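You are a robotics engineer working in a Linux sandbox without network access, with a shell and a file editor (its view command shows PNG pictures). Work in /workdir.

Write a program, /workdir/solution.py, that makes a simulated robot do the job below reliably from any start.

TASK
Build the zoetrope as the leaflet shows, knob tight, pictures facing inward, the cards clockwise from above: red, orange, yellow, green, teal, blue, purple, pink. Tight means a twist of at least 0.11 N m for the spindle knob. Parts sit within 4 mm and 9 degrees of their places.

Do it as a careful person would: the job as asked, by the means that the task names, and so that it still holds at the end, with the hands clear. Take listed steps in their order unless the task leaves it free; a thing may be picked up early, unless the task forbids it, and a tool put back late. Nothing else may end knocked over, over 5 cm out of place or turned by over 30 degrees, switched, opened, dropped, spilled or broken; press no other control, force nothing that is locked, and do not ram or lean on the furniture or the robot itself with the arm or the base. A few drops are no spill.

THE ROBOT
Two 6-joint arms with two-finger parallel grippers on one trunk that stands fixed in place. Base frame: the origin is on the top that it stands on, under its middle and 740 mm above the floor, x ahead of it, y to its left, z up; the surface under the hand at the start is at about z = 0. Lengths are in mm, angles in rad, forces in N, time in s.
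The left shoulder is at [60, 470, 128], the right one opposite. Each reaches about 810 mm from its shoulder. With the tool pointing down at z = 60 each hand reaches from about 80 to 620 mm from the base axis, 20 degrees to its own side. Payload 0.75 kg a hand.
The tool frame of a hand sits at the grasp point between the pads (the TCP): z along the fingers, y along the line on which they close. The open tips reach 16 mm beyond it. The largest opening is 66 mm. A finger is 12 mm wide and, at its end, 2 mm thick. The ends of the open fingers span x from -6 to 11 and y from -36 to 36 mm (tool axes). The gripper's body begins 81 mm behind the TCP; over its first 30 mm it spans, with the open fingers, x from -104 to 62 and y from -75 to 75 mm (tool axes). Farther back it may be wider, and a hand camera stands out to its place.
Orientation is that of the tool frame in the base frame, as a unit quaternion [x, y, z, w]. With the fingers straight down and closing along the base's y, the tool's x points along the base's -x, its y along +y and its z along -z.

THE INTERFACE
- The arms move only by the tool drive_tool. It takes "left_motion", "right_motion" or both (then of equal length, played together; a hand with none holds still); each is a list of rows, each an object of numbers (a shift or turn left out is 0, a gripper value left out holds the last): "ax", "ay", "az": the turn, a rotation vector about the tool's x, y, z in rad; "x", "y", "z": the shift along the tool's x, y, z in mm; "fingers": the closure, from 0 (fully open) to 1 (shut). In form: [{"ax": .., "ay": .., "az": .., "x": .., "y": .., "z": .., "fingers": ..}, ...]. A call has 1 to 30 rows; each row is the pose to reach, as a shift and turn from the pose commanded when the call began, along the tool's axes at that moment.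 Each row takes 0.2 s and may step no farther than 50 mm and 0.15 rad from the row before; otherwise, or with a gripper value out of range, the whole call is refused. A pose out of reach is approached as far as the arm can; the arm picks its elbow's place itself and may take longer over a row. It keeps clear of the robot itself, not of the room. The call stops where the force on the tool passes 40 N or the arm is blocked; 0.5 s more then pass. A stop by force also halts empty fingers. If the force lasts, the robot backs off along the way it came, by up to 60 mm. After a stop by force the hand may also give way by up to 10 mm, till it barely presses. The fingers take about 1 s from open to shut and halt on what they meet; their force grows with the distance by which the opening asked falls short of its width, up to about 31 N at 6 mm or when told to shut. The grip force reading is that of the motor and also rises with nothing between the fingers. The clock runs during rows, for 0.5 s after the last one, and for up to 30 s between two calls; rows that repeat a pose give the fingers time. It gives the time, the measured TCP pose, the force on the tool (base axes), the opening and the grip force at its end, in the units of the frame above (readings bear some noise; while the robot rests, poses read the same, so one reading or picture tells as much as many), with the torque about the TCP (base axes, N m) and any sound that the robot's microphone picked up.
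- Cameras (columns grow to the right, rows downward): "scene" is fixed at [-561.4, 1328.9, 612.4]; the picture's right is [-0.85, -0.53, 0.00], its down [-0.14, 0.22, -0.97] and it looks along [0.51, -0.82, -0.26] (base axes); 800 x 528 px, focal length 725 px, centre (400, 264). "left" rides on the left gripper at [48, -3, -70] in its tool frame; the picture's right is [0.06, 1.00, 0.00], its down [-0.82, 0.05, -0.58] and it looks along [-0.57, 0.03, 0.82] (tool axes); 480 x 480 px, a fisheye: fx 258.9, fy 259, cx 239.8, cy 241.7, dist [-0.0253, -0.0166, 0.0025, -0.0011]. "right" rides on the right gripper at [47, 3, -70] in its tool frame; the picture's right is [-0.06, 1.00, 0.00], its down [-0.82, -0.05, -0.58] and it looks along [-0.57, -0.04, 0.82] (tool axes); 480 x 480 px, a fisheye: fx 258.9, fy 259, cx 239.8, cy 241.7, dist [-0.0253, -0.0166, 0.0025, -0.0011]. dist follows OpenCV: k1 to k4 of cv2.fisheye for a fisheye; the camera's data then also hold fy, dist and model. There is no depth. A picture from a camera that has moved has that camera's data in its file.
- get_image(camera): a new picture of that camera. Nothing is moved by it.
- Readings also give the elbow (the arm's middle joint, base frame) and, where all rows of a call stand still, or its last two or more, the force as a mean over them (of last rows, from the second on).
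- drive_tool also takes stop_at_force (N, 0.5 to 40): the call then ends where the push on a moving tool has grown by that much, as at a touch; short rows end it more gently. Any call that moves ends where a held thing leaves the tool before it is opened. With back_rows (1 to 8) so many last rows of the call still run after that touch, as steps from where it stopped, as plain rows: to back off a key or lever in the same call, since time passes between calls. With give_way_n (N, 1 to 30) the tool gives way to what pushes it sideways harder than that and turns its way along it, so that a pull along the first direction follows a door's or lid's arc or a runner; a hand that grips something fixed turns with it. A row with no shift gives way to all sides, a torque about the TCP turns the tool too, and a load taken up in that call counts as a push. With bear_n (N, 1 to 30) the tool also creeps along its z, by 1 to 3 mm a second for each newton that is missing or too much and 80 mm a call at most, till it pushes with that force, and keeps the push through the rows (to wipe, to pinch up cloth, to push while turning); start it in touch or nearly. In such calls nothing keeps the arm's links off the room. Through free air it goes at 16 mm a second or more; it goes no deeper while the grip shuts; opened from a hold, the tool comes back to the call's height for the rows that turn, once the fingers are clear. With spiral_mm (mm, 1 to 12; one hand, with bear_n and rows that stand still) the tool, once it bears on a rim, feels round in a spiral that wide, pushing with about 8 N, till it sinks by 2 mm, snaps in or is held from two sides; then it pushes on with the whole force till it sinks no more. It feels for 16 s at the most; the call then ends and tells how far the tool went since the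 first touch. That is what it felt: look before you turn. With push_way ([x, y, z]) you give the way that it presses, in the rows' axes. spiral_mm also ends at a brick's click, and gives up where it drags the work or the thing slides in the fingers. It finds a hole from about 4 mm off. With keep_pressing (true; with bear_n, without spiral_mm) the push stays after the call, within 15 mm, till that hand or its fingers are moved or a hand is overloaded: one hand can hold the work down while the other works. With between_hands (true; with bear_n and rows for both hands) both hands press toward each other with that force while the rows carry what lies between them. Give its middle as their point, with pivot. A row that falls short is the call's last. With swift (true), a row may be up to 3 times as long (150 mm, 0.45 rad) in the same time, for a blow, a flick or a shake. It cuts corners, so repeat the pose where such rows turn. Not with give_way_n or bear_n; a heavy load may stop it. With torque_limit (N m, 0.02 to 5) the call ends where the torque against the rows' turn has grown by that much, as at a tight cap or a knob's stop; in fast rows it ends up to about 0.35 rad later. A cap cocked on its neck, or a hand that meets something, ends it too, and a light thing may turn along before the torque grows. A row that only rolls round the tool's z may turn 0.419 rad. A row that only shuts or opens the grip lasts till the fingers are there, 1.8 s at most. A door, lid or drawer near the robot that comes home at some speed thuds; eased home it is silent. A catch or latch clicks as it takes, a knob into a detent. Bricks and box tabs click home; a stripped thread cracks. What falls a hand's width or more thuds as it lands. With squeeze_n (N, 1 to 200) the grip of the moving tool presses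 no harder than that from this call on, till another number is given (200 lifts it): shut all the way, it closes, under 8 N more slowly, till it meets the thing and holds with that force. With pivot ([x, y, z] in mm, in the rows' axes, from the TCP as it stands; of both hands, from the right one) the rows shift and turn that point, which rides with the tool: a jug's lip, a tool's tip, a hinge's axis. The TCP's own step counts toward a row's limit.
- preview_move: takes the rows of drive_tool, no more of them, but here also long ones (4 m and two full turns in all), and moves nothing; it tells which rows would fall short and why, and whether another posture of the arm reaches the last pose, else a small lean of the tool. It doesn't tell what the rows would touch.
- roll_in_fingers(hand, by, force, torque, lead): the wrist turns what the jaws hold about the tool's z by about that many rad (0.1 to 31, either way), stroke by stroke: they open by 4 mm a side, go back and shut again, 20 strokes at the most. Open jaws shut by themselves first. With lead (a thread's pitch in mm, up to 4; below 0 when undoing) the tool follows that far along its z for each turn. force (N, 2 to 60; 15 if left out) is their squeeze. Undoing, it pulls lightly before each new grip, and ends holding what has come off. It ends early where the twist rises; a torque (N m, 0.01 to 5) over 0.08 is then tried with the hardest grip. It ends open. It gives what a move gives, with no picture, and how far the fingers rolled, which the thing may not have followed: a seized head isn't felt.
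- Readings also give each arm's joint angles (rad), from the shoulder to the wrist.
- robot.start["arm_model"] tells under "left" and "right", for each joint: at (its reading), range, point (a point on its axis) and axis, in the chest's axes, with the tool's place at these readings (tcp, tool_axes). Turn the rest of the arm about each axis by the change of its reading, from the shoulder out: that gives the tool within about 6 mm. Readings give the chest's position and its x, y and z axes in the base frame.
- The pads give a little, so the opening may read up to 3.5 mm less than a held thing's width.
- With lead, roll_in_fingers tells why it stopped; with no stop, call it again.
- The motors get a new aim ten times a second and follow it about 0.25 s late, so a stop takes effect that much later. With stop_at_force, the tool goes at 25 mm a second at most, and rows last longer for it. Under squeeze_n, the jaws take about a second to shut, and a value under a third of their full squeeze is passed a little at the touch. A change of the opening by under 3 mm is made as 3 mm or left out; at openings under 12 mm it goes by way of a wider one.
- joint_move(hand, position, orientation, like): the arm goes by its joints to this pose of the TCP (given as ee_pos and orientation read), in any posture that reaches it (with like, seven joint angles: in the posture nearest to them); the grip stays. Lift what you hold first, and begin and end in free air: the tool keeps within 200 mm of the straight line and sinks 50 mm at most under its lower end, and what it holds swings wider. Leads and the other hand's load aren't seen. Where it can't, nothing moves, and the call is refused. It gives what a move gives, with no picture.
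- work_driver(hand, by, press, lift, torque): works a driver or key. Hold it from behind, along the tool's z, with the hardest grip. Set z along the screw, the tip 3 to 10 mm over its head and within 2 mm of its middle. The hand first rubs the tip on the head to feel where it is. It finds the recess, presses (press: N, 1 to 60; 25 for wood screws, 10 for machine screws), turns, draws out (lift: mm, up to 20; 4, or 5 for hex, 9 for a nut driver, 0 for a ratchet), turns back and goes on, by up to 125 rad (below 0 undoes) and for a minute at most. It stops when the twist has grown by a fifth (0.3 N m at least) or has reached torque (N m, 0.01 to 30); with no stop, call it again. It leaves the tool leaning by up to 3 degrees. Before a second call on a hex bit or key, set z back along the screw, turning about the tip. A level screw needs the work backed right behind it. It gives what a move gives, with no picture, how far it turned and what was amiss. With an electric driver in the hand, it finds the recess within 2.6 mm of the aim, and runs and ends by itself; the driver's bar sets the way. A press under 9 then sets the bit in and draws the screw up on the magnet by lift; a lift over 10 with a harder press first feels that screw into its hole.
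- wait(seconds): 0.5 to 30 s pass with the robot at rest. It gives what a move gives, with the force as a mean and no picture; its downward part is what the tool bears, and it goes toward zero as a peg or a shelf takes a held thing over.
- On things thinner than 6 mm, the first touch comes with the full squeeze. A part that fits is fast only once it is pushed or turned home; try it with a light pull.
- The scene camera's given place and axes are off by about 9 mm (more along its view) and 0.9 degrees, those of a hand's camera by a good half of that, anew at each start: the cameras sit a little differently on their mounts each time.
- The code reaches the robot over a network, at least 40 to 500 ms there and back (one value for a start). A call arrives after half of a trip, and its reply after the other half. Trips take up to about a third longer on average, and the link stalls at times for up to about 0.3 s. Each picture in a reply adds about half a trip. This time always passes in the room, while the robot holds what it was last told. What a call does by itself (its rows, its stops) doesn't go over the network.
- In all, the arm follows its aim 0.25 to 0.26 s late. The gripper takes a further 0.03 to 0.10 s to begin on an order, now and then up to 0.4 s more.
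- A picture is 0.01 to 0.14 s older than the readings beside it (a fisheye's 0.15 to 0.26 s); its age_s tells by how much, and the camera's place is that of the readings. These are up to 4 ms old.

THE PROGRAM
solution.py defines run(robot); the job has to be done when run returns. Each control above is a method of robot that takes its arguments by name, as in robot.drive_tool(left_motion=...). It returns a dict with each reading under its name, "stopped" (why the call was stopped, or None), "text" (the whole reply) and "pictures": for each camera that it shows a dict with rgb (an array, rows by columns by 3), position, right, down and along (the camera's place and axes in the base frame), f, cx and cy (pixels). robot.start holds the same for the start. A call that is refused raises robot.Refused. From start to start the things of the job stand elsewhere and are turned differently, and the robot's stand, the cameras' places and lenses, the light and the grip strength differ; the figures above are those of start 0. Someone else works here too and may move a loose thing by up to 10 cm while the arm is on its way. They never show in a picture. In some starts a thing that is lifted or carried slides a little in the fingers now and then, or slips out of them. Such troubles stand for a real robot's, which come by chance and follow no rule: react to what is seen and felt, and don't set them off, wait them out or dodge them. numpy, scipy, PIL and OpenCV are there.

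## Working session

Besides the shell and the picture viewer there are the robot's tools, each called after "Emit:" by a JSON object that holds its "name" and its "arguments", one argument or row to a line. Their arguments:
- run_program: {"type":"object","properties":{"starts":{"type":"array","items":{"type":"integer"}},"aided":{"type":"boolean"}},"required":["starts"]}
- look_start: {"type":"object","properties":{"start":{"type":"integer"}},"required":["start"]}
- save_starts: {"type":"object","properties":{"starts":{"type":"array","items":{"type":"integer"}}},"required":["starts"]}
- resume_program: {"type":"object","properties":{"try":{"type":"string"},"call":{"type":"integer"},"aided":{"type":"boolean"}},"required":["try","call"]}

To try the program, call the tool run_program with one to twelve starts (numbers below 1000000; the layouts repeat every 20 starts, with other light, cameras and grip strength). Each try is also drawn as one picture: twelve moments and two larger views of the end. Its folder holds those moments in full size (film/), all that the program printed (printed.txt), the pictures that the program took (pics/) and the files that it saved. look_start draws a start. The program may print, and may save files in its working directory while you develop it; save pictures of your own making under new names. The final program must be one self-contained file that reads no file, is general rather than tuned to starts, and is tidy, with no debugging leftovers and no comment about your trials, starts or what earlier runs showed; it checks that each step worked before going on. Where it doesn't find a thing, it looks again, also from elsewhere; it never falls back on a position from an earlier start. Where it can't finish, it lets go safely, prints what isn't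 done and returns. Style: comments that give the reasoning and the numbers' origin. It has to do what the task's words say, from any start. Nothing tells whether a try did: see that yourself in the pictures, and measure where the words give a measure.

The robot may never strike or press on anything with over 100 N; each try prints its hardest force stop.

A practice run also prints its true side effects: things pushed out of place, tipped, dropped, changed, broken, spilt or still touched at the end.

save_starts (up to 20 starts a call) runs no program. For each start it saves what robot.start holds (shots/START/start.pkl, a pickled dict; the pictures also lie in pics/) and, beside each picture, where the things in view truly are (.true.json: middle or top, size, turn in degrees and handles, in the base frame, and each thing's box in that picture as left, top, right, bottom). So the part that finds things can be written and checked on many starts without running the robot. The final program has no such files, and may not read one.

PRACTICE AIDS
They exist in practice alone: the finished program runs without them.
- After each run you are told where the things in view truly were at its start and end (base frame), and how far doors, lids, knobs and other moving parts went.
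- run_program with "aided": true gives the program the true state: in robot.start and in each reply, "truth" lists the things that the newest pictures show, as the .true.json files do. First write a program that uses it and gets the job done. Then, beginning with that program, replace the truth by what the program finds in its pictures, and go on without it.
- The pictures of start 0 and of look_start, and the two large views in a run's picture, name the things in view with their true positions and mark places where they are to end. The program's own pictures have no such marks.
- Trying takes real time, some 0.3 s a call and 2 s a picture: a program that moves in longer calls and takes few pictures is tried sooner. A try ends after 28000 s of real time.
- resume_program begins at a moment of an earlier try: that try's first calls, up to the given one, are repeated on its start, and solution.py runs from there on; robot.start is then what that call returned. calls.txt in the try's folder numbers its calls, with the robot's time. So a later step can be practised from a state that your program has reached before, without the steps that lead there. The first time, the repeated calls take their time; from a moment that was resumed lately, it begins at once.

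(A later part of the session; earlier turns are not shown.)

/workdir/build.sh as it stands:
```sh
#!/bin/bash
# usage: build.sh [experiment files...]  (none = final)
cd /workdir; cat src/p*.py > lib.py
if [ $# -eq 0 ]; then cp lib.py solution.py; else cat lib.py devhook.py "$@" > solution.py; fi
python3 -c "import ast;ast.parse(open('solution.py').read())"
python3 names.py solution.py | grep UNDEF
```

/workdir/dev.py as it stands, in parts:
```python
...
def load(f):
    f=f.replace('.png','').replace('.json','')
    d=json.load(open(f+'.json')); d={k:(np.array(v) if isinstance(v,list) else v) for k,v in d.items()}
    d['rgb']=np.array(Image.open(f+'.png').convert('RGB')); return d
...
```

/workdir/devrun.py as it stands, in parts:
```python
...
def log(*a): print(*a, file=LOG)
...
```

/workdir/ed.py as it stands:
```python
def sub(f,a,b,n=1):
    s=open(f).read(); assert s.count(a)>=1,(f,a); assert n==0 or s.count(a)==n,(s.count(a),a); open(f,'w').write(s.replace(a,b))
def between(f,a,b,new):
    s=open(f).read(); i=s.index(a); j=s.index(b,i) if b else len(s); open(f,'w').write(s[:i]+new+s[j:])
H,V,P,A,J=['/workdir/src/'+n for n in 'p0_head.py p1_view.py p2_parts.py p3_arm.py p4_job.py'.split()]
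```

View /workdir/runs/054_start710/film.png

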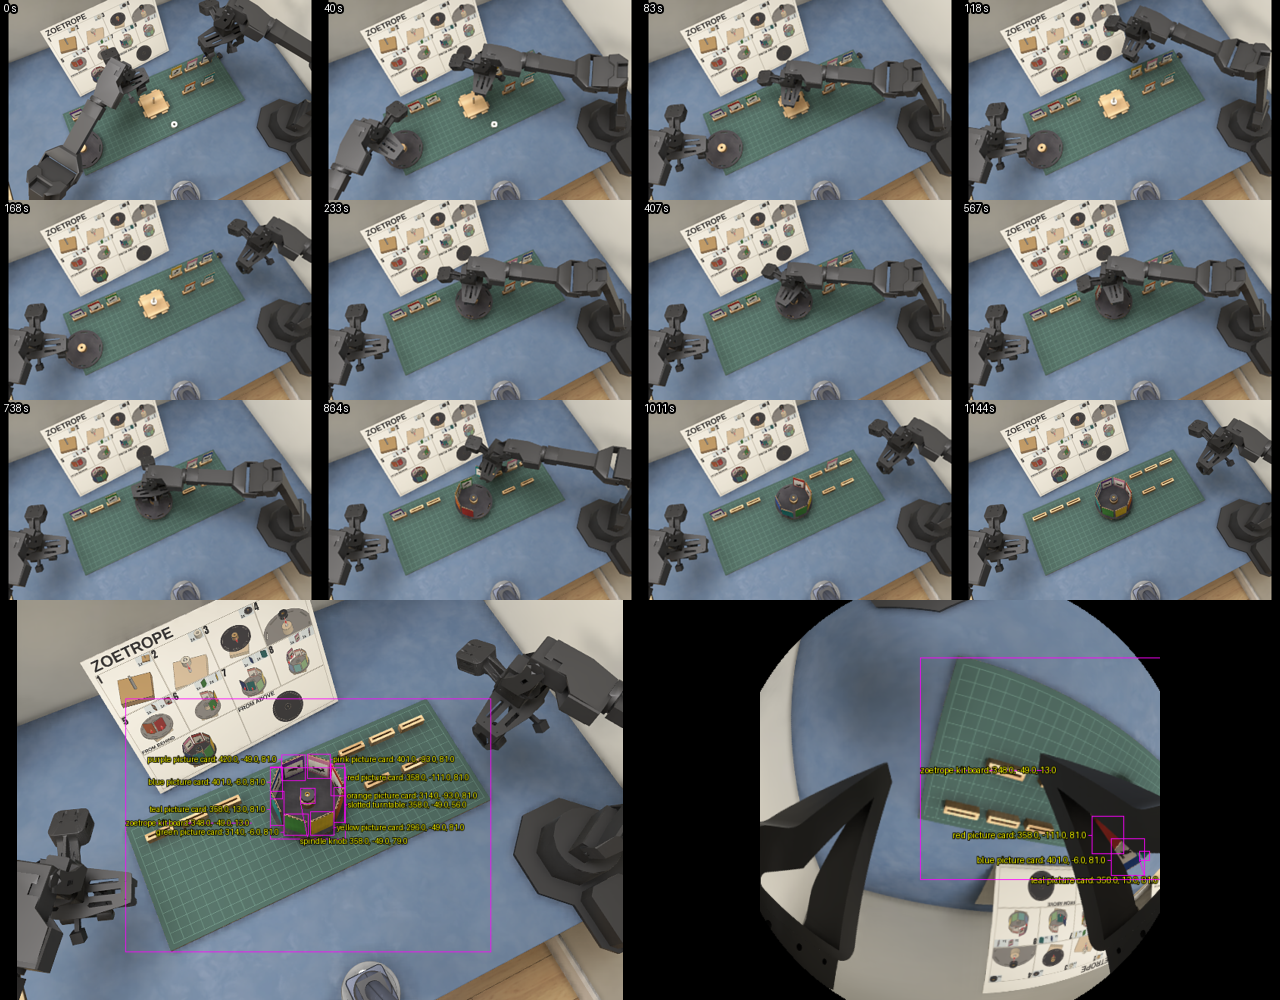

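```bash
cd /workdir && python3 - <<'E'
import re,glob,numpy as np
for run in('054','046'):
  for d in sorted(glob.glob(f'runs/{run}_*')):
    L=open(d+'/log.txt').read()
    if 'tighten' not in L: continue
    i=L.index('  tighten'); pre=re.findall(r'height_on_spindle.*T:(\[.*\]) y(-?\d+)',L[:i])[-1]; post=re.findall(r'KNOB T:.* y(-?\d+)',L[i:])
    tw=[float(t) for t in re.findall(r'twist +-> ([-\d.]+)',L)]
    print(d[5:],'before',pre[1],'after',post[0],post[1],'turned',(int(pre[1])-int(post[1])+180)%360-180,'wrist',round(len(tw)*1.146,1),'last two',np.mean(tw[-2:]).round(3),'first',tw[0])
E
sed -n '/  tighten/,/CHECKPOINT red/p' runs/054_start958/log.txt | cut -c1-170 | head -70
```

```text
054_start559 before -98 after -107 -106 turned 8 wrist 10.3 last two 0.188 first 0.038
054_start710 before -156 after -160 -160 turned 4 wrist 6.9 last two 0.188 first 0.015
054_start928 before -140 after -147 -147 turned 7 wrist 9.2 last two 0.198 first 0.058
054_start930 before -155 after -161 -161 turned 6 wrist 8.0 last two 0.186 first 0.017
054_start931 before -3 after -10 -10 turned 7 wrist 9.2 last two 0.194 first 0.013
054_start932 before 136 after 126 126 turned 10 wrist 11.5 last two 0.215 first 0.0
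054_start941 before -142 after -151 -151 turned 9 wrist 12.6 last two 0.194 first 0.03
054_start951 before -2 after -12 -12 turned 10 wrist 11.5 last two 0.194 first 0.048
054_start953 before 88 after 80 80 turned 8 wrist 10.3 last two 0.192 first 0.035
054_start958 before -87 after -97 -97 turned 10 wrist 22.9 last two 0.182 first -0.005
054_start978 before -88 after -97 -97 turned 9 wrist 11.5 last two 0.198 first 0.023
054_start994 before -12 after -19 -19 turned 7 wrist 9.2 last two 0.198 first 0.038
046_start300 before 75 after 69 69 turned 6 wrist 6.9 last two 0.192 first 0.015
046_start303 before 50 after 41 41 turned 9 wrist 10.3 last two 0.189 first 0.018
046_start304 before 116 after 108 108 turned 8 wrist 10.3 last two 0.196 first 0.04
046_start308 before -142 after -147 -147 turned 5 wrist 8.0 last two 0.194 first 0.01
046_start309 before 11 after 5 5 turned 6 wrist 8.0 last two 0.207 first 0.0
046_start310 before -154 after -164 -164 turned 10 wrist 13.8 last two 0.196 first 0.015
046_start313 before 86 after 82 82 turned 4 wrist 5.7 last two 0.192 first 0.028
046_start314 before -14 after -19 -19 turned 5 wrist 6.9 last two 0.202 first 0.058
046_start315 before -61 after -67 -67 turned 6 wrist 8.0 last two 0.186 first 0.048
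046_start316 before 46 after 44 44 turned 2 wrist 4.6 last two 0.199 first 0.043
046_start318 before -90 after -96 -96 turned 6 wrist 8.0 last two 0.199 first 0.035
046_start319 before -99 after -107 -107 turned 8 wrist 9.2 last two 0.196 first 0.077
  tighten  [call 259 t 395]
    roll -0.651 0.400 -> None 
    line_up right   (0.700 0.700 2.700) [call 260 t 396]
      look right -> v66  [ 9.2  0.1 88.1][ 0.1  0.1 56.4]  w38.2 
      see_stand v66 -> 0.723 [9.94, 0.01] [-0.1  0.1  7.9] 56.0 T:[10.  0. 56.] y54 t0
      move right ([ 9.9  0.  98.5] R[ 0.   0.  59.3]) 6 err [-0.9 -0.1 -0.3]
      move right ([ 9.9  0.  90.5] R[ 0.   0.  59.3]) 3 err [-0.9 -0.   0.6]
      look right -> v67  [ 9.3 -0.3 90. ][-0.1 -0.  59.4]  w38.2 
      see_stand v67 -> 0.755 [9.91, 0.02] [-0.1  0.1  7.9] 56.0 T:[10.  0. 56.] y54 t0
    line_up -> v67 
    grip 0 -> 26.000 
    roll 0.020 0.020 -> None 
    twist  -> -0.005 
    roll 0.020 0.020 -> None 
    twist  -> 0.073 
    roll 0.020 0.020 -> None 
    twist  -> 0.155 
    roll 0.020 0.020 -> None 
    twist  -> 0.145 
    roll 0.020 0.020 -> None 
    twist  -> 0.148 
    roll 0.020 0.020 -> None 
    twist  -> 0.150 
    roll 0.020 0.020 -> None 
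    twist  -> 0.143 
    roll 0.020 0.020 -> None 
    twist  -> 0.065 
    roll 0.020 0.020 -> None 
    twist  -> 0.068 
    roll 0.020 0.020 -> None 
    twist  -> 0.090 
    roll 0.020 0.020 -> None 
    twist  -> 0.090 
    roll 0.020 0.020 -> None 
    twist  -> 0.117 
    roll 0.020 0.020 -> None 
    twist  -> 0.158 
    roll 0.020 0.020 -> None 
    twist  -> 0.150 
    roll 0.020 0.020 -> None 
    twist  -> 0.148 
    roll 0.020 0.020 -> None 
    twist  -> 0.163 
    roll 0.020 0.020 -> None 
    twist  -> 0.175 
    roll 0.020 0.020 -> None 
    twist  -> 0.160 
    roll 0.020 0.020 -> None 
    twist  -> 0.175 
    roll 0.020 0.020 -> None 
    twist  -> 0.188 
    grip 38.600 -> 38.200 
CHECKPOINT red call 348 t 485.6
```

```bash
cd /workdir && ./build.sh && python3 names.py lib.py all | grep -v "unused local" | head; cp solution.py final_055.py; sed -n '/^class View/,/def _bend/p' solution.py; grep -n -i -E "truth|open\(|pickle|debug|trial|start [0-9]|run [0-9]" solution.py; wc -l solution.py; awk 'length>135' solution.py | wc -l
```

```text
class View:
    """A fisheye picture with the camera's axes R and place p in some frame."""

    def __init__(self, picture, R, p, balance=None):
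        self.R, self.p = R, p
        self.rgb = np.asarray(picture["rgb"], np.float32)
        self.soft = smooth(self.rgb, 0.7)
        self.focal = np.array([picture["f"], picture["fy"]], float)
        self.centre = np.array([picture["cx"], picture["cy"]], float)
        self.dist = np.array(picture["dist"], float)
        self.tool = None        # the hand's pose when the picture was taken
        self.located = False    # whether the grid confirmed the camera's pose
        self.hidden = np.zeros(self.rgb.shape[:2], bool)
        # Each camera has its own cast, but from afar the greenest tenth of its picture is always board.
        # Nothing else lies within 0.29 of the board's tint. Where no board shows, the given balance is kept.
        blurred = smooth(self.rgb, 1.5)
        if balance is None:
            lit = blurred[(blurred[..., 1] > 25) & (blurred.max(2) < 240)]    # neither black nor burnt out
            balance = BOARD_COLOUR / np.median(lit[np.argsort(tint_of(lit).sum(1))[:len(lit) // 10]], 0)
        for _ in range(2):
            self.board = patches(blurred * balance, BOARD, 0.15)
            if self.board.sum() > 2000:
                balance = BOARD_COLOUR / np.median(self.soft[self.board], 0)
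        self.balance, self.tint = balance, tint_of(self.soft * balance)
        self.table = patches(blurred * balance, TABLE, 0.12)

    def _bend(self, angle):
1804 solution.py
0
```

```bash
cd /workdir && python3 - <<'E'
from ed import *
sub(V,"""        # Each camera has its own cast, but from afar the greenest tenth of its picture is always board.
        # Nothing else lies within 0.29 of the board's tint. Where no board shows, the given balance is kept.
""","""        # Each camera has its own colour cast. With no balance to go by, the greenest tenth of the picture is
        # taken for the board, which fills a sixth or more of a look from afar. No other tint lies within
        # 0.29 of the board's. Where no board shows, the given balance is kept.
""")
E
./build.sh; cp solution.py final_055.py; python3 -c "import solution; print(solution.run)"; md5sum solution.py
```

```text
<function run at 0x7f74f9e23ec0>
6f02220f8f3e036d9d58aef4713a4642  solution.py
```

Emit:
{"name": "run_program", "arguments": {
  "starts": [712,713,714,715,716,717,718,719,720,721,722,723]
}}

```text
start 712: the program ran to its end; ended at 1124 s after 805 calls; force stops 0; side effects: none; picture: runs/055_start712/film.png
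truly, at the start (base frame, mm): bearing collar middle [137.0, -70.0, 8.0], turned 68.0 degrees; slotted turntable middle [320.0, 271.0, 22.0], turned -171.0 degrees; red picture card middle [433.0, 161.0, 49.0], turned -90.0 degrees; orange picture card middle [348.0, -199.0, 49.0], turned -90.0 degrees; yellow picture card middle [433.0, -184.0, 49.0], turned -90.0 degrees; green picture card middle [433.0, 91.0, 49.0], turned -90.0 degrees; teal picture card middle [348.0, -284.0, 49.0], turned -90.0 degrees; blue picture card middle [433.0, -324.0, 49.0], turned -90.0 degrees; purple picture card middle [433.0, 231.0, 49.0], turned -90.0 degrees; pink picture card middle [433.0, -254.0, 49.0], turned -90.0 degrees; spindle knob middle [280.0, -53.0, 14.0], turned 98.0 degrees; spindle stand middle [358.0, -49.0, 45.0], turned -90.0 degrees; zoetrope kit board middle [348.0, -49.0, 13.0], turned -90.0 degrees; zoetrope leaflet middle [639.0, -21.0, 133.0], turned -98.0 degrees
truly, at the end (base frame, mm): slotted turntable middle [359.0, -48.0, 56.0], turned 43.0 degrees; red picture card middle [356.0, -110.0, 81.0], turned 178.0 degrees; orange picture card middle [313.0, -90.0, 81.0], turned 133.0 degrees; yellow picture card middle [297.0, -46.0, 81.0], turned 88.0 degrees; green picture card middle [317.0, -3.0, 81.0], turned 43.0 degrees; teal picture card middle [361.0, 13.0, 81.0], turned -2.0 degrees; blue picture card middle [404.0, -7.0, 81.0], turned -47.0 degrees; purple picture card middle [421.0, -51.0, 81.0], turned -93.0 degrees; pink picture card middle [400.0, -94.0, 81.0], turned -136.0 degrees; spindle knob middle [359.0, -49.0, 79.0], turned 174.0 degrees; spindle stand middle [359.0, -49.0, 45.0], turned -90.0 degrees; zoetrope kit board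 middle [348.0, -48.0, 13.0], turned -90.0 degrees
The zoetrope is built.

start 713: the program ran to its end; ended at 1202 s after 750 calls; force stops 0; side effects: none; picture: runs/055_start713/film.png
truly, at the start (base frame, mm): bearing collar middle [129.0, -139.0, 8.0], turned 149.0 degrees; slotted turntable middle [286.0, 173.0, 22.0], turned 139.0 degrees; red picture card middle [433.0, 161.0, 49.0], turned -90.0 degrees; orange picture card middle [348.0, -199.0, 49.0], turned -90.0 degrees; yellow picture card middle [433.0, -184.0, 49.0], turned -90.0 degrees; green picture card middle [433.0, 91.0, 49.0], turned -90.0 degrees; teal picture card middle [348.0, -284.0, 49.0], turned -90.0 degrees; blue picture card middle [433.0, -324.0, 49.0], turned -90.0 degrees; purple picture card middle [433.0, 231.0, 49.0], turned -90.0 degrees; pink picture card middle [433.0, -254.0, 49.0], turned -90.0 degrees; spindle knob middle [282.0, -26.0, 14.0], turned 12.0 degrees; spindle stand middle [358.0, -49.0, 45.0], turned -90.0 degrees; zoetrope kit board middle [348.0, -49.0, 13.0], turned -90.0 degrees; zoetrope leaflet middle [638.0, 54.0, 133.0], turned -94.0 degrees
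truly, at the end (base frame, mm): slotted turntable middle [357.0, -49.0, 56.0], turned 0.0 degrees; red picture card middle [357.0, -111.0, 81.0], turned -180.0 degrees; orange picture card middle [314.0, -93.0, 81.0], turned 135.0 degrees; yellow picture card middle [295.0, -49.0, 81.0], turned 90.0 degrees; green picture card middle [314.0, -5.0, 81.0], turned 45.0 degrees; teal picture card middle [357.0, 13.0, 81.0], turned 0.0 degrees; blue picture card middle [401.0, -5.0, 81.0], turned -44.0 degrees; purple picture card middle [419.0, -49.0, 81.0], turned -91.0 degrees; pink picture card middle [401.0, -93.0, 81.0], turned -135.0 degrees; spindle knob middle [358.0, -49.0, 79.0], turned 130.0 degrees; spindle stand middle [358.0, -49.0, 45.0], turned -90.0 degrees; zoetrope kit board middle [348.0, -49.0, 13.0], turned -90.0 degrees
The zoetrope is built.

start 714: the program ran to its end; ended at 1192 s after 757 calls; force stops 0; side effects: none; picture: runs/055_start714/film.png
truly, at the start (base frame, mm): bearing collar middle [209.0, -167.0, 12.0], turned 130.0 degrees; slotted turntable middle [275.0, 151.0, 22.0], turned 142.0 degrees; red picture card middle [433.0, 161.0, 49.0], turned -90.0 degrees; orange picture card middle [348.0, -199.0, 49.0], turned -90.0 degrees; yellow picture card middle [433.0, -184.0, 49.0], turned -90.0 degrees; green picture card middle [433.0, 91.0, 49.0], turned -90.0 degrees; teal picture card middle [348.0, -284.0, 49.0], turned -90.0 degrees; blue picture card middle [433.0, -324.0, 49.0], turned -90.0 degrees; purple picture card middle [433.0, 231.0, 49.0], turned -90.0 degrees; pink picture card middle [433.0, -254.0, 49.0], turned -90.0 degrees; spindle knob middle [297.0, -241.0, 14.0],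 turned -81.0 degrees; spindle stand middle [358.0, -49.0, 45.0], turned -90.0 degrees; zoetrope kit board middle [348.0, -49.0, 13.0], turned -90.0 degrees; zoetrope leaflet middle [612.0, -140.0, 133.0], turned -86.0 degrees
truly, at the end (base frame, mm): slotted turntable middle [358.0, -49.0, 56.0], turned 1.0 degrees; red picture card middle [359.0, -111.0, 81.0], turned -179.0 degrees; orange picture card middle [315.0, -93.0, 81.0], turned 135.0 degrees; yellow picture card middle [296.0, -49.0, 81.0], turned 91.0 degrees; green picture card middle [314.0, -5.0, 81.0], turned 46.0 degrees; teal picture card middle [357.0, 13.0, 81.0], turned 2.0 degrees; blue picture card middle [401.0, -4.0, 81.0], turned -44.0 degrees; purple picture card middle [420.0, -48.0, 81.0], turned -90.0 degrees; pink picture card middle [402.0, -92.0, 81.0], turned -135.0 degrees; spindle knob middle [358.0, -49.0, 79.0], turned -14.0 degrees; spindle stand middle [358.0, -49.0, 45.0], turned -90.0 degrees; zoetrope kit board middle [348.0, -49.0, 13.0], turned -90.0 degrees; zoetrope leaflet middle [612.0, -140.0, 133.0], turned -86.0 degrees
The zoetrope is built.

start 715: the program ran to its end; ended at 1448 s after 837 calls; force stops 0; side effects: none; picture: runs/055_start715/film.png
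truly, at the start (base frame, mm): bearing collar middle [166.0, -84.0, 8.0], turned -139.0 degrees; slotted turntable middle [256.0, 165.0, 22.0], turned -34.0 degrees; red picture card middle [433.0, 161.0, 49.0], turned -90.0 degrees; orange picture card middle [348.0, -199.0, 49.0], turned -90.0 degrees; yellow picture card middle [433.0, -184.0, 49.0], turned -90.0 degrees; green picture card middle [433.0, 91.0, 49.0], turned -90.0 degrees; teal picture card middle [348.0, -284.0, 49.0], turned -90.0 degrees; blue picture card middle [433.0, -324.0, 49.0], turned -90.0 degrees; purple picture card middle [433.0, 231.0, 49.0], turned -90.0 degrees; pink picture card middle [433.0, -254.0, 49.0], turned -90.0 degrees; spindle knob middle [291.0, -345.0, 14.0], turned -97.0 degrees; spindle stand middle [358.0, -49.0, 45.0], turned -90.0 degrees; zoetrope kit board middle [348.0, -49.0, 13.0], turned -90.0 degrees; zoetrope leaflet middle [602.0, 33.0, 133.0], turned -88.0 degrees
truly, at the end (base frame, mm): slotted turntable middle [358.0, -49.0, 56.0], turned 180.0 degrees; red picture card middle [358.0, -111.0, 81.0], turned -180.0 degrees; orange picture card middle [314.0, -92.0, 81.0], turned 135.0 degrees; yellow picture card middle [296.0, -48.0, 81.0], turned 90.0 degrees; green picture card middle [315.0, -5.0, 81.0], turned 44.0 degrees; teal picture card middle [359.0, 13.0, 81.0], turned 0.0 degrees; blue picture card middle [402.0, -5.0, 81.0], turned -45.0 degrees; purple picture card middle [420.0, -49.0, 81.0], turned -91.0 degrees; pink picture card middle [402.0, -93.0, 81.0], turned -136.0 degrees; spindle knob middle [358.0, -49.0, 79.0], turned -65.0 degrees; spindle stand middle [358.0, -49.0, 45.0], turned -90.0 degrees; zoetrope kit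 board middle [348.0, -49.0, 13.0], turned -90.0 degrees; zoetrope leaflet middle [602.0, 33.0, 133.0], turned -88.0 degrees
The zoetrope is built.

start 716: the program ran to its end; ended at 1302 s after 798 calls; force stops 0; side effects: none; picture: runs/055_start716/film.png
truly, at the start (base frame, mm): bearing collar middle [182.0, -133.0, 15.0], turned -90.0 degrees; slotted turntable middle [256.0, 266.0, 22.0], turned 30.0 degrees; red picture card middle [383.0, 161.0, 49.0], turned -90.0 degrees; orange picture card middle [298.0, -199.0, 49.0], turned -90.0 degrees; yellow picture card middle [383.0, -184.0, 49.0], turned -90.0 degrees; green picture card middle [383.0, 91.0, 49.0], turned -90.0 degrees; teal picture card middle [298.0, -284.0, 49.0], turned -90.0 degrees; blue picture card middle [383.0, -324.0, 49.0], turned -90.0 degrees; purple picture card middle [383.0, 231.0, 49.0], turned -90.0 degrees; pink picture card middle [383.0, -254.0, 49.0], turned -90.0 degrees; spindle knob middle [414.0, -133.0, 14.0], turned 171.0 degrees; spindle stand middle [308.0, -49.0, 45.0], turned -90.0 degrees; zoetrope kit board middle [298.0, -49.0, 13.0], turned -90.0 degrees; zoetrope leaflet middle [572.0, -1.0, 133.0], turned -97.0 degrees
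truly, at the end (base frame, mm): slotted turntable middle [308.0, -49.0, 56.0], turned -136.0 degrees; red picture card middle [307.0, -111.0, 81.0], turned 178.0 degrees; orange picture card middle [264.0, -93.0, 81.0], turned 134.0 degrees; yellow picture card middle [246.0, -48.0, 81.0], turned 89.0 degrees; green picture card middle [265.0, -5.0, 81.0], turned 44.0 degrees; teal picture card middle [309.0, 13.0, 81.0], turned -1.0 degrees; blue picture card middle [353.0, -6.0, 81.0], turned -46.0 degrees; purple picture card middle [370.0, -50.0, 81.0], turned -90.0 degrees; pink picture card middle [351.0, -94.0, 81.0], turned -136.0 degrees; spindle knob middle [308.0, -49.0, 79.0], turned 46.0 degrees; spindle stand middle [308.0, -49.0, 45.0], turned -90.0 degrees; zoetrope kit board middle [298.0, -49.0, 13.0], turned -90.0 degrees
The zoetrope is built.

start 717: the program ran to its end; ended at 1261 s after 728 calls; force stops 0; side effects: none; picture: runs/055_start717/film.png
truly, at the start (base frame, mm): bearing collar middle [153.0, -94.0, 8.0], turned -25.0 degrees; slotted turntable middle [244.0, 163.0, 22.0], turned 160.0 degrees; red picture card middle [433.0, 161.0, 49.0], turned -90.0 degrees; orange picture card middle [348.0, -199.0, 49.0], turned -90.0 degrees; yellow picture card middle [433.0, -184.0, 49.0], turned -90.0 degrees; green picture card middle [433.0, 91.0, 49.0], turned -90.0 degrees; teal picture card middle [348.0, -284.0, 49.0], turned -90.0 degrees; blue picture card middle [433.0, -324.0, 49.0], turned -90.0 degrees; purple picture card middle [433.0, 231.0, 49.0], turned -90.0 degrees; pink picture card middle [433.0, -254.0, 49.0], turned -90.0 degrees; spindle knob middle [236.0, 25.0, 14.0], turned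 163.0 degrees; spindle stand middle [358.0, -49.0, 45.0], turned -90.0 degrees; zoetrope kit board middle [348.0, -49.0, 13.0], turned -90.0 degrees; zoetrope leaflet middle [636.0, -168.0, 133.0], turned -85.0 degrees
truly, at the end (base frame, mm): slotted turntable middle [358.0, -49.0, 56.0], turned 45.0 degrees; red picture card middle [357.0, -110.0, 81.0], turned 180.0 degrees; orange picture card middle [313.0, -92.0, 81.0], turned 135.0 degrees; yellow picture card middle [296.0, -48.0, 81.0], turned 90.0 degrees; green picture card middle [314.0, -4.0, 81.0], turned 44.0 degrees; teal picture card middle [358.0, 13.0, 81.0], turned 0.0 degrees; blue picture card middle [402.0, -5.0, 81.0], turned -45.0 degrees; purple picture card middle [419.0, -49.0, 81.0], turned -90.0 degrees; pink picture card middle [401.0, -93.0, 81.0], turned -136.0 degrees; spindle knob middle [358.0, -49.0, 79.0], turned 151.0 degrees; spindle stand middle [358.0, -49.0, 45.0], turned -90.0 degrees; zoetrope kit board middle [348.0, -49.0, 13.0], turned -90.0 degrees; zoetrope leaflet middle [636.0, -168.0, 133.0], turned -85.0 degrees
The zoetrope is built.

start 718: the program ran to its end; ended at 1318 s after 790 calls; force stops 0; side effects: none; picture: runs/055_start718/film.png
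truly, at the start (base frame, mm): bearing collar middle [110.0, -82.0, 8.0], turned 85.0 degrees; slotted turntable middle [230.0, 240.0, 22.0], turned 72.0 degrees; red picture card middle [383.0, 161.0, 49.0], turned -90.0 degrees; orange picture card middle [298.0, -199.0, 49.0], turned -90.0 degrees; yellow picture card middle [383.0, -184.0, 49.0], turned -90.0 degrees; green picture card middle [383.0, 91.0, 49.0], turned -90.0 degrees; teal picture card middle [298.0, -284.0, 49.0], turned -90.0 degrees; blue picture card middle [383.0, -324.0, 49.0], turned -90.0 degrees; purple picture card middle [383.0, 231.0, 49.0], turned -90.0 degrees; pink picture card middle [383.0, -254.0, 49.0], turned -90.0 degrees; spindle knob middle [218.0, 54.0, 14.0], turned -87.0 degrees; spindle stand middle [308.0, -49.0, 45.0], turned -90.0 degrees; zoetrope kit board middle [298.0, -49.0, 13.0], turned -90.0 degrees; zoetrope leaflet middle [565.0, 61.0, 133.0], turned -88.0 degrees
truly, at the end (base frame, mm): slotted turntable middle [307.0, -49.0, 56.0], turned -87.0 degrees; red picture card middle [311.0, -111.0, 81.0], turned -177.0 degrees; orange picture card middle [266.0, -95.0, 81.0], turned 138.0 degrees; yellow picture card middle [245.0, -52.0, 81.0], turned 94.0 degrees; green picture card middle [261.0, -8.0, 81.0], turned 48.0 degrees; teal picture card middle [304.0, 13.0, 81.0], turned 4.0 degrees; blue picture card middle [348.0, -3.0, 81.0], turned -41.0 degrees; purple picture card middle [369.0, -46.0, 81.0], turned -86.0 degrees; pink picture card middle [353.0, -91.0, 81.0], turned -132.0 degrees; spindle knob middle [308.0, -49.0, 79.0], turned -96.0 degrees; spindle stand middle [308.0, -49.0, 45.0], turned -90.0 degrees; zoetrope kit board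 middle [298.0, -49.0, 13.0], turned -90.0 degrees; zoetrope leaflet middle [565.0, 61.0, 133.0], turned -88.0 degrees
The zoetrope is built.

start 719: the program ran to its end; ended at 1178 s after 776 calls; force stops 0; side effects: none; picture: runs/055_start719/film.png
truly, at the start (base frame, mm): bearing collar middle [168.0, -106.0, 8.0], turned 169.0 degrees; slotted turntable middle [327.0, 136.0, 22.0], turned -108.0 degrees; red picture card middle [433.0, 161.0, 49.0], turned -90.0 degrees; orange picture card middle [348.0, -199.0, 49.0], turned -90.0 degrees; yellow picture card middle [433.0, -184.0, 49.0], turned -90.0 degrees; green picture card middle [433.0, 91.0, 49.0], turned -90.0 degrees; teal picture card middle [348.0, -284.0, 49.0], turned -90.0 degrees; blue picture card middle [433.0, -324.0, 49.0], turned -90.0 degrees; purple picture card middle [433.0, 231.0, 49.0], turned -90.0 degrees; pink picture card middle [433.0, -254.0, 49.0], turned -90.0 degrees; spindle knob middle [477.0, -140.0, 14.0], turned 11.0 degrees; spindle stand middle [358.0, -49.0, 45.0], turned -90.0 degrees; zoetrope kit board middle [348.0, -49.0, 13.0], turned -90.0 degrees; zoetrope leaflet middle [644.0, -135.0, 133.0], turned -100.0 degrees
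truly, at the end (base frame, mm): slotted turntable middle [358.0, -49.0, 56.0], turned 89.0 degrees; red picture card middle [357.0, -111.0, 81.0], turned 179.0 degrees; orange picture card middle [314.0, -92.0, 81.0], turned 134.0 degrees; yellow picture card middle [296.0, -48.0, 81.0], turned 89.0 degrees; green picture card middle [315.0, -4.0, 81.0], turned 43.0 degrees; teal picture card middle [359.0, 13.0, 81.0], turned -1.0 degrees; blue picture card middle [402.0, -6.0, 81.0], turned -46.0 degrees; purple picture card middle [420.0, -50.0, 81.0], turned -91.0 degrees; pink picture card middle [401.0, -94.0, 81.0], turned -135.0 degrees; spindle knob middle [358.0, -49.0, 79.0], turned -105.0 degrees; spindle stand middle [358.0, -49.0, 45.0], turned -90.0 degrees; zoetrope kit board middle [348.0, -49.0, 13.0], turned -90.0 degrees; zoetrope leaflet middle [644.0, -135.0, 133.0], turned -100.0 degrees
The zoetrope is built.

start 720: the program ran to its end; ended at 1200 s after 770 calls; force stops 0; side effects: none; picture: runs/055_start720/film.png
truly, at the start (base frame, mm): bearing collar middle [252.0, -110.0, 15.0], turned 69.0 degrees; slotted turntable middle [285.0, 259.0, 22.0], turned 104.0 degrees; red picture card middle [433.0, 161.0, 49.0], turned -90.0 degrees; orange picture card middle [348.0, -199.0, 49.0], turned -90.0 degrees; yellow picture card middle [433.0, -184.0, 49.0], turned -90.0 degrees; green picture card middle [433.0, 91.0, 49.0], turned -90.0 degrees; teal picture card middle [348.0, -284.0, 49.0], turned -90.0 degrees; blue picture card middle [433.0, -324.0, 49.0], turned -90.0 degrees; purple picture card middle [433.0, 231.0, 49.0], turned -90.0 degrees; pink picture card middle [433.0, -254.0,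 49.0], turned -90.0 degrees; spindle knob middle [470.0, -397.0, 10.0], turned 97.0 degrees; spindle stand middle [358.0, -49.0, 45.0], turned -90.0 degrees; zoetrope kit board middle [348.0, -49.0, 13.0], turned -90.0 degrees; zoetrope leaflet middle [627.0, -104.0, 133.0], turned -84.0 degrees
truly, at the end (base frame, mm): slotted turntable middle [358.0, -49.0, 56.0], turned -44.0 degrees; red picture card middle [358.0, -111.0, 81.0], turned -180.0 degrees; orange picture card middle [314.0, -93.0, 81.0], turned 136.0 degrees; yellow picture card middle [295.0, -50.0, 81.0], turned 90.0 degrees; green picture card middle [313.0, -6.0, 81.0], turned 46.0 degrees; teal picture card middle [357.0, 13.0, 81.0], turned 0.0 degrees; blue picture card middle [401.0, -5.0, 81.0], turned -45.0 degrees; purple picture card middle [419.0, -49.0, 81.0], turned -90.0 degrees; pink picture card middle [402.0, -93.0, 81.0], turned -135.0 degrees; spindle knob middle [358.0, -49.0, 79.0], turned -106.0 degrees; spindle stand middle [358.0, -49.0, 45.0], turned -90.0 degrees; zoetrope kit board middle [348.0, -49.0, 13.0], turned -90.0 degrees
The zoetrope is built.

start 721: the program ran to its end; ended at 1182 s after 859 calls; force stops 0; side effects: none; picture: runs/055_start721/film.png
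truly, at the start (base frame, mm): bearing collar middle [135.0, -113.0, 8.0], turned 36.0 degrees; slotted turntable middle [264.0, 150.0, 22.0], turned -115.0 degrees; red picture card middle [433.0, 161.0, 49.0], turned -90.0 degrees; orange picture card middle [348.0, -199.0, 49.0], turned -90.0 degrees; yellow picture card middle [433.0, -184.0, 49.0], turned -90.0 degrees; green picture card middle [433.0, 91.0, 49.0], turned -90.0 degrees; teal picture card middle [348.0, -284.0, 49.0], turned -90.0 degrees; blue picture card middle [433.0, -324.0, 49.0], turned -90.0 degrees; purple picture card middle [433.0, 231.0, 49.0], turned -90.0 degrees; pink picture card middle [433.0, -254.0, 49.0], turned -90.0 degrees; spindle knob middle [275.0, -103.0, 14.0], turned 178.0 degrees; spindle stand middle [358.0, -49.0, 45.0], turned -90.0 degrees; zoetrope kit board middle [348.0, -49.0, 13.0], turned -90.0 degrees; zoetrope leaflet middle [653.0, -136.0, 133.0], turned -94.0 degrees
truly, at the end (base frame, mm): slotted turntable middle [357.0, -49.0, 56.0], turned 90.0 degrees; red picture card middle [357.0, -111.0, 81.0], turned -180.0 degrees; orange picture card middle [314.0, -93.0, 81.0], turned 135.0 degrees; yellow picture card middle [296.0, -49.0, 81.0], turned 90.0 degrees; green picture card middle [314.0, -5.0, 81.0], turned 45.0 degrees; teal picture card middle [358.0, 13.0, 81.0], turned 0.0 degrees; blue picture card middle [401.0, -5.0, 81.0], turned -45.0 degrees; purple picture card middle [419.0, -49.0, 81.0], turned -90.0 degrees; pink picture card middle [401.0, -93.0, 81.0], turned -135.0 degrees; spindle knob middle [358.0, -49.0, 79.0], turned -149.0 degrees; zoetrope kit board middle [347.0, -49.0, 13.0], turned -90.0 degrees
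The zoetrope is built.

start 722: the program ran to its end; ended at 1340 s after 894 calls; force stops 0; side effects: none; picture: runs/055_start722/film.png
truly, at the start (base frame, mm): bearing collar middle [209.0, -67.0, 15.0], turned -21.0 degrees; slotted turntable middle [250.0, 272.0, 22.0], turned 2.0 degrees; red picture card middle [383.0, 161.0, 49.0], turned -90.0 degrees; orange picture card middle [298.0, -199.0, 49.0], turned -90.0 degrees; yellow picture card middle [383.0, -184.0, 49.0], turned -90.0 degrees; green picture card middle [383.0, 91.0, 49.0], turned -90.0 degrees; teal picture card middle [298.0, -284.0, 49.0], turned -90.0 degrees; blue picture card middle [383.0, -324.0, 49.0], turned -90.0 degrees; purple picture card middle [383.0, 231.0, 49.0], turned -90.0 degrees; pink picture card middle [383.0, -254.0, 49.0], turned -90.0 degrees; spindle knob middle [173.0, -219.0, 14.0], turned -122.0 degrees; spindle stand middle [308.0, -49.0, 45.0], turned -90.0 degrees; zoetrope kit board middle [298.0, -49.0, 13.0], turned -90.0 degrees; zoetrope leaflet middle [603.0, 17.0, 133.0], turned -85.0 degrees
truly, at the end (base frame, mm): slotted turntable middle [308.0, -49.0, 56.0], turned -136.0 degrees; red picture card middle [307.0, -111.0, 81.0], turned 179.0 degrees; orange picture card middle [263.0, -92.0, 81.0], turned 134.0 degrees; yellow picture card middle [246.0, -48.0, 81.0], turned 89.0 degrees; green picture card middle [265.0, -5.0, 81.0], turned 44.0 degrees; teal picture card middle [309.0, 13.0, 81.0], turned 0.0 degrees; blue picture card middle [352.0, -6.0, 81.0], turned -46.0 degrees; purple picture card middle [370.0, -50.0, 81.0], turned -92.0 degrees; pink picture card middle [351.0, -93.0, 81.0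], turned -136.0 degrees; spindle knob middle [308.0, -49.0, 79.0], turned -127.0 degrees; spindle stand middle [308.0, -49.0, 45.0], turned -90.0 degrees; zoetrope kit board middle [298.0, -49.0, 13.0], turned -90.0 degrees
The zoetrope is built.

start 723: the program ran to its end; ended at 1039 s after 743 calls; force stops 0; side effects: none; picture: runs/055_start723/film.png
truly, at the start (base frame, mm): bearing collar middle [149.0, -152.0, 8.0], turned 46.0 degrees; slotted turntable middle [296.0, 233.0, 22.0], turned 17.0 degrees; red picture card middle [433.0, 161.0, 49.0], turned -90.0 degrees; orange picture card middle [348.0, -199.0, 49.0], turned -90.0 degrees; yellow picture card middle [433.0, -184.0, 49.0], turned -90.0 degrees; green picture card middle [433.0, 91.0, 49.0], turned -90.0 degrees; teal picture card middle [348.0, -284.0, 49.0], turned -90.0 degrees; blue picture card middle [433.0, -324.0, 49.0], turned -90.0 degrees; purple picture card middle [433.0, 231.0, 49.0], turned -90.0 degrees; pink picture card middle [433.0, -254.0, 49.0], turned -90.0 degrees; spindle knob middle [381.0, -384.0, 14.0], turned -20.0 degrees; spindle stand middle [358.0, -49.0, 45.0], turned -90.0 degrees; zoetrope kit board middle [348.0, -49.0, 13.0], turned -90.0 degrees; zoetrope leaflet middle [619.0, 75.0, 133.0], turned -96.0 degrees
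truly, at the end (base frame, mm): slotted turntable middle [358.0, -49.0, 56.0], turned -135.0 degrees; red picture card middle [358.0, -111.0, 81.0], turned 180.0 degrees; orange picture card middle [314.0, -93.0, 81.0], turned 135.0 degrees; yellow picture card middle [296.0, -49.0, 81.0], turned 90.0 degrees; green picture card middle [314.0, -5.0, 81.0], turned 45.0 degrees; teal picture card middle [358.0, 13.0, 81.0], turned 0.0 degrees; blue picture card middle [402.0, -5.0, 81.0], turned -44.0 degrees; purple picture card middle [420.0, -49.0, 81.0], turned -90.0 degrees; pink picture card middle [402.0, -93.0, 81.0], turned -135.0 degrees; spindle knob middle [358.0, -49.0, 79.0], turned 44.0 degrees; spindle stand middle [358.0, -49.0, 45.0], turned -90.0 degrees; zoetrope kit board middle [348.0, -49.0, 13.0], turned -90.0 degrees; zoetrope leaflet middle [619.0, 75.0, 133.0], turned -96.0 degrees
The zoetrope is built.
```

```bash
cd /workdir; ls runs/055_start722 runs/055_start722/film; head -c 1500 runs/055_start722/calls.txt; echo ...; grep -c . runs/055_start722/calls.txt; for d in runs/055_*; do echo $d $(grep -i -c -E "left the tool|thud|crack|slip" $d/calls.txt) $(cat $d/printed.txt); done; cut -d' ' -f2- runs/055_start722/calls.txt | sed 's/[-0-9.]\+/N/g' | cut -c1-110 | sort | uniq -c | sort -rn | head -20
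```

```text
runs/055_start722:
calls.txt
film
film.png
pics
printed.txt
solution.py

runs/055_start722/film:
00_0s.png
01_39s.png
02_91s.png
03_137s.png
04_195s.png
05_318s.png
06_441s.png
07_683s.png
08_806s.png
09_945s.png
10_1165s.png
11_1340s.png
1 0.9 s joint_move
2 1.7 s drive_tool
3 1.9 s get_image
4 3.2 s joint_move
5 4.1 s drive_tool
6 4.3 s get_image
7 7.1 s drive_tool
8 9.4 s drive_tool
9 10.3 s drive_tool
10 10.5 s get_image
11 13.0 s drive_tool
12 13.9 s drive_tool
13 14.1 s get_image
14 17.5 s drive_tool
15 18.5 s drive_tool
16 18.7 s get_image
17 21.8 s drive_tool
18 22.7 s drive_tool
19 22.9 s get_image
20 25.4 s drive_tool
21 26.3 s drive_tool
22 26.4 s get_image
23 31.2 s drive_tool
24 32.1 s drive_tool
25 32.3 s get_image
26 38.6 s drive_tool
27 39.6 s drive_tool
28 39.9 s get_image
29 44.1 s preview_move
30 45.8 s drive_tool
31 46.7 s drive_tool
32 46.9 s get_image
33 50.8 s drive_tool
34 51.1 s preview_move
35 54.8 s drive_tool
36 55.7 s drive_tool
37 56.0 s get_image
38 65.2 s drive_tool
39 65.5 s preview_move
40 69.0 s drive_tool
41 69.9 s drive_tool
42 70.1 s get_image
43 72.0 s drive_tool
44 73.0 s drive_tool
45 73.1 s get_image
46 75.1 s drive_tool
47 76.0 s drive_tool
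48 76.2 s get_image
49 78.3 s drive_tool
50 79.3 s drive_tool
51 79.5 s get_image
52 81.4 s drive_tool
53 83.1 s drive_tool
54 85.7 s drive_tool
55 87.2 s drive_tool
56 88.2 s drive_tool
57 88.4 s get_image
58 90.1 s drive_tool
59 91.1 s drive_tool
60 91.2 s get_image
61 93.4 s drive_tool
62 94.3 s drive_tool
63 94.5 s get_image
64 95.7 s drive_tool
65 98.8 s drive_tool
66 99.8 s drive_tool
67 100.9 s drive_tool
68 103.4 s drive_tool
69 104.4 s drive_tool
70 104.5 s get_image
71 116.0 s drive_tool
72 116.2 s preview_move
73 118.6 s...
894
runs/055_start712 0 The zoetrope is built.
runs/055_start713 0 The zoetrope is built.
runs/055_start714 0 The zoetrope is built.
runs/055_start715 0 The zoetrope is built.
runs/055_start716 0 The zoetrope is built.
runs/055_start717 0 The zoetrope is built.
runs/055_start718 0 The zoetrope is built.
runs/055_start719 0 The zoetrope is built.
runs/055_start720 0 The zoetrope is built.
runs/055_start721 0 The zoetrope is built.
runs/055_start722 0 The zoetrope is built.
runs/055_start723 0 The zoetrope is built.
    624 N s drive_tool
    240 N s get_image
     18 N s wait
      9 N s preview_move
      3 N s joint_move
```

View /workdir/runs/055_start722/film.png

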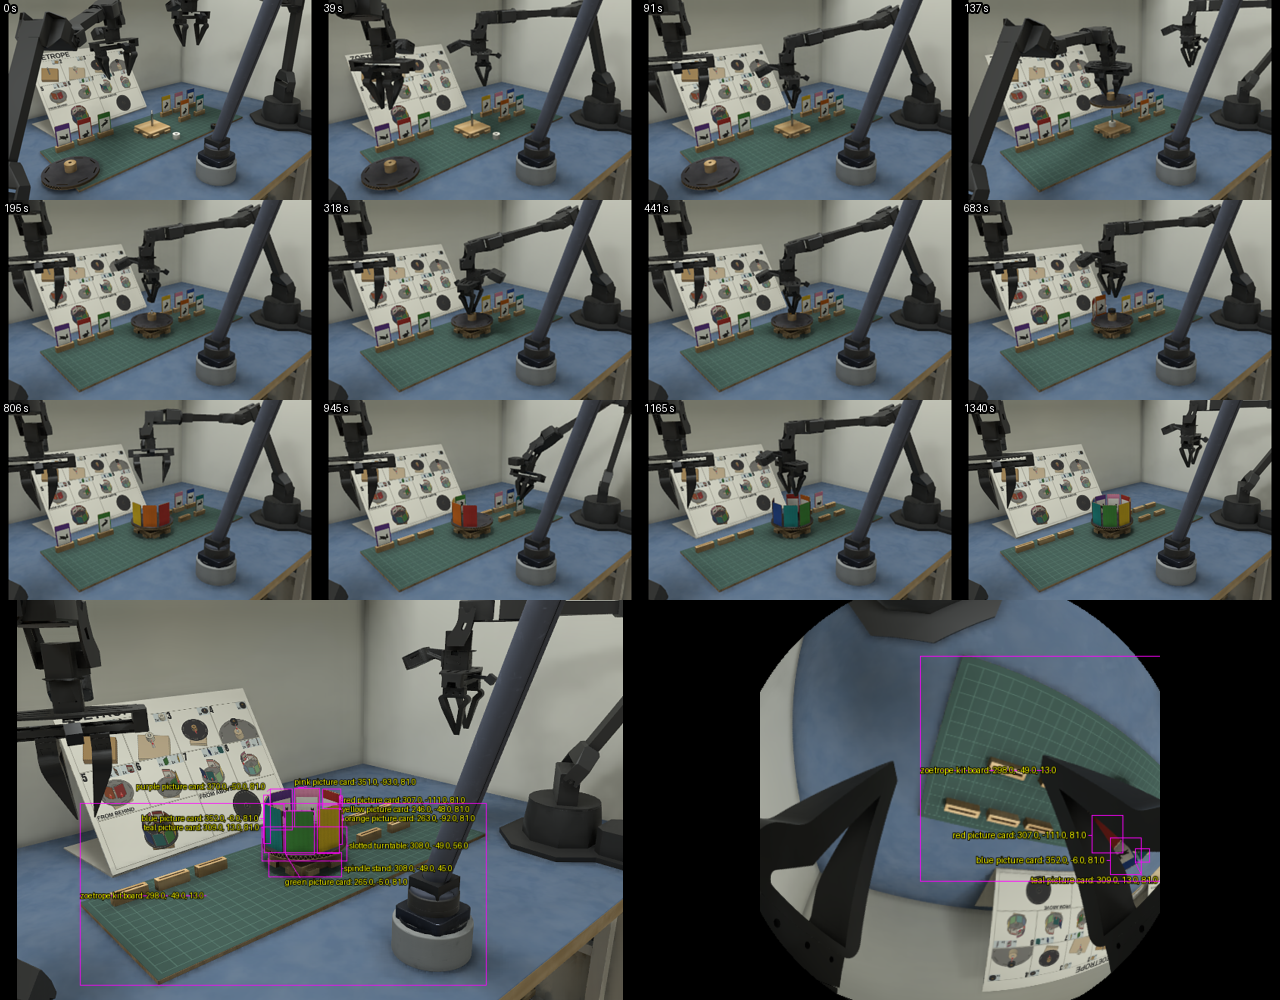

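```bash
cd /workdir && cat > t70.py <<'E'
import json,glob,os,sys,numpy as np
np.set_printoptions(precision=0,suppress=True,linewidth=200)
M={'left':(np.array([48,-3,-70.]),np.c_[[0.06,1,0],[-.82,.05,-.58],[-.57,.03,.82]]),'right':(np.array([47,3,-70.]),np.c_[[-0.06,1,0],[-.82,-.05,-.58],[-.57,-.04,.82]])}
def seq(d):
    out=[]
    for f in sorted(glob.glob(d+'/pics/*_left.json')+glob.glob(d+'/pics/*_right.json'),key=lambda f:int(os.path.basename(f).split('_')[0])):
        j=json.load(open(f)); h='left' if 'left' in f else 'right'
        R=np.c_[j['right'],j['down'],j['along']]@np.linalg.inv(M[h][1]); p=np.array(j['position'])-R@M[h][0]
        out.append((f,h,p,np.degrees(np.arccos(-R[2,2]/np.linalg.norm(R[:,2])))))
    return out
if __name__=='__main__':
  for d in sorted(glob.glob('runs/%s_*'%sys.argv[1])):
    S=seq(d); s=int(d.split('start')[1]); 
    th={t['name']:t for t in json.load(open(f'shots/{s%20}/pics/000_scene.true.json'))['things']}; c=np.array(th['spindle stand']['centre'])[:2]
    low=[];prev=False
    for f,h,p,l in S:
        now=p[2]<52 and np.linalg.norm(p[:2]-c)>55
        if now and not prev: low.append(h[0]+str(p[:2]))
        prev=now
    # a card attempt begins with a look from beside the slot: leaning hand, 90 mm out
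    att=0;prev=False;picks=0;pp=False
    for f,h,p,l in S:
        r=np.linalg.norm(p[:2]-c); now=l>17 and 76<r<110 and p[2]>125 and p[2]<165
        att+=now and not prev; prev=now
        n2=l>17 and r>112 and 60<p[2]<92; picks+=n2 and not pp; pp=n2
    print(s,'low visits',*low,'| card picks',picks,'attempts',att)
E
python3 t70.py 054; echo; python3 t70.py 055
```

```text
559 low visits r[ 165. -102.] l[329. 141.] r[ 477. -136.] | card picks 8 attempts 9
710 low visits r[246. -74.] l[312. 265.] r[ 427. -403.] | card picks 8 attempts 8
928 low visits r[ 160. -161.] l[272. 177.] r[ 476. -203.] | card picks 6 attempts 9
930 low visits r[246. -71.] l[312. 266.] r[ 428. -402.] | card picks 8 attempts 8
931 low visits r[ 226. -176.] l[308. 196.] r[ 312. -179.] | card picks 9 attempts 8
932 low visits r[136. -69.] r[267.   0.] l[321. 269.] r[272.  53.] | card picks 8 attempts 8
941 low visits r[ 131. -108.] l[260. 139.] r[272. -97.] | card picks 10 attempts 10
951 low visits r[ 227. -176.] l[307. 197.] r[ 312. -178.] | card picks 9 attempts 8
953 low visits r[ 132. -142.] r[281. -28.] l[285. 172.] r[250.   4.] | card picks 9 attempts 9
958 low visits r[111. -80.] l[231. 243.] r[216.  50.] | card picks 9 attempts 9
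978 low visits r[111. -80.] l[230. 245.] r[216.  51.] | card picks 9 attempts 8
994 low visits r[ 206. -173.] l[279. 155.] r[ 297. -241.] | card picks 8 attempts 10

712 low visits r[137. -69.] r[279. -52.] l[320. 268.] r[247. -86.] | card picks 8 attempts 8
713 low visits r[ 130. -141.] r[281. -30.] l[285. 171.] r[252. -13.] | card picks 8 attempts 9
714 low visits r[ 207. -173.] l[278. 156.] r[ 296. -242.] | card picks 8 attempts 8
715 low visits r[180. -88.] l[259. 162.] r[ 294. -350.] | card picks 8 attempts 8
716 low visits r[ 182. -124.] l[256. 265.] r[ 413. -129.] | card picks 8 attempts 8
717 low visits r[154. -90.] l[242. 162.] r[235.  26.] | card picks 8 attempts 8
718 low visits r[113. -80.] l[230. 244.] r[217.  52.] | card picks 9 attempts 11
719 low visits r[168. -98.] l[328. 141.] r[ 476. -137.] | card picks 8 attempts 9
720 low visits r[ 256. -110.] l[286. 255.] r[ 466. -400.] | card picks 9 attempts 8
721 low visits r[ 130. -109.] l[258. 139.] r[270. -98.] | card picks 10 attempts 10
722 low visits r[215. -75.] l[253. 274.] r[ 179. -228.] | card picks 8 attempts 10
723 low visits r[ 151. -154.] l[297. 238.] r[ 380. -384.] | card picks 8 attempts 8
```

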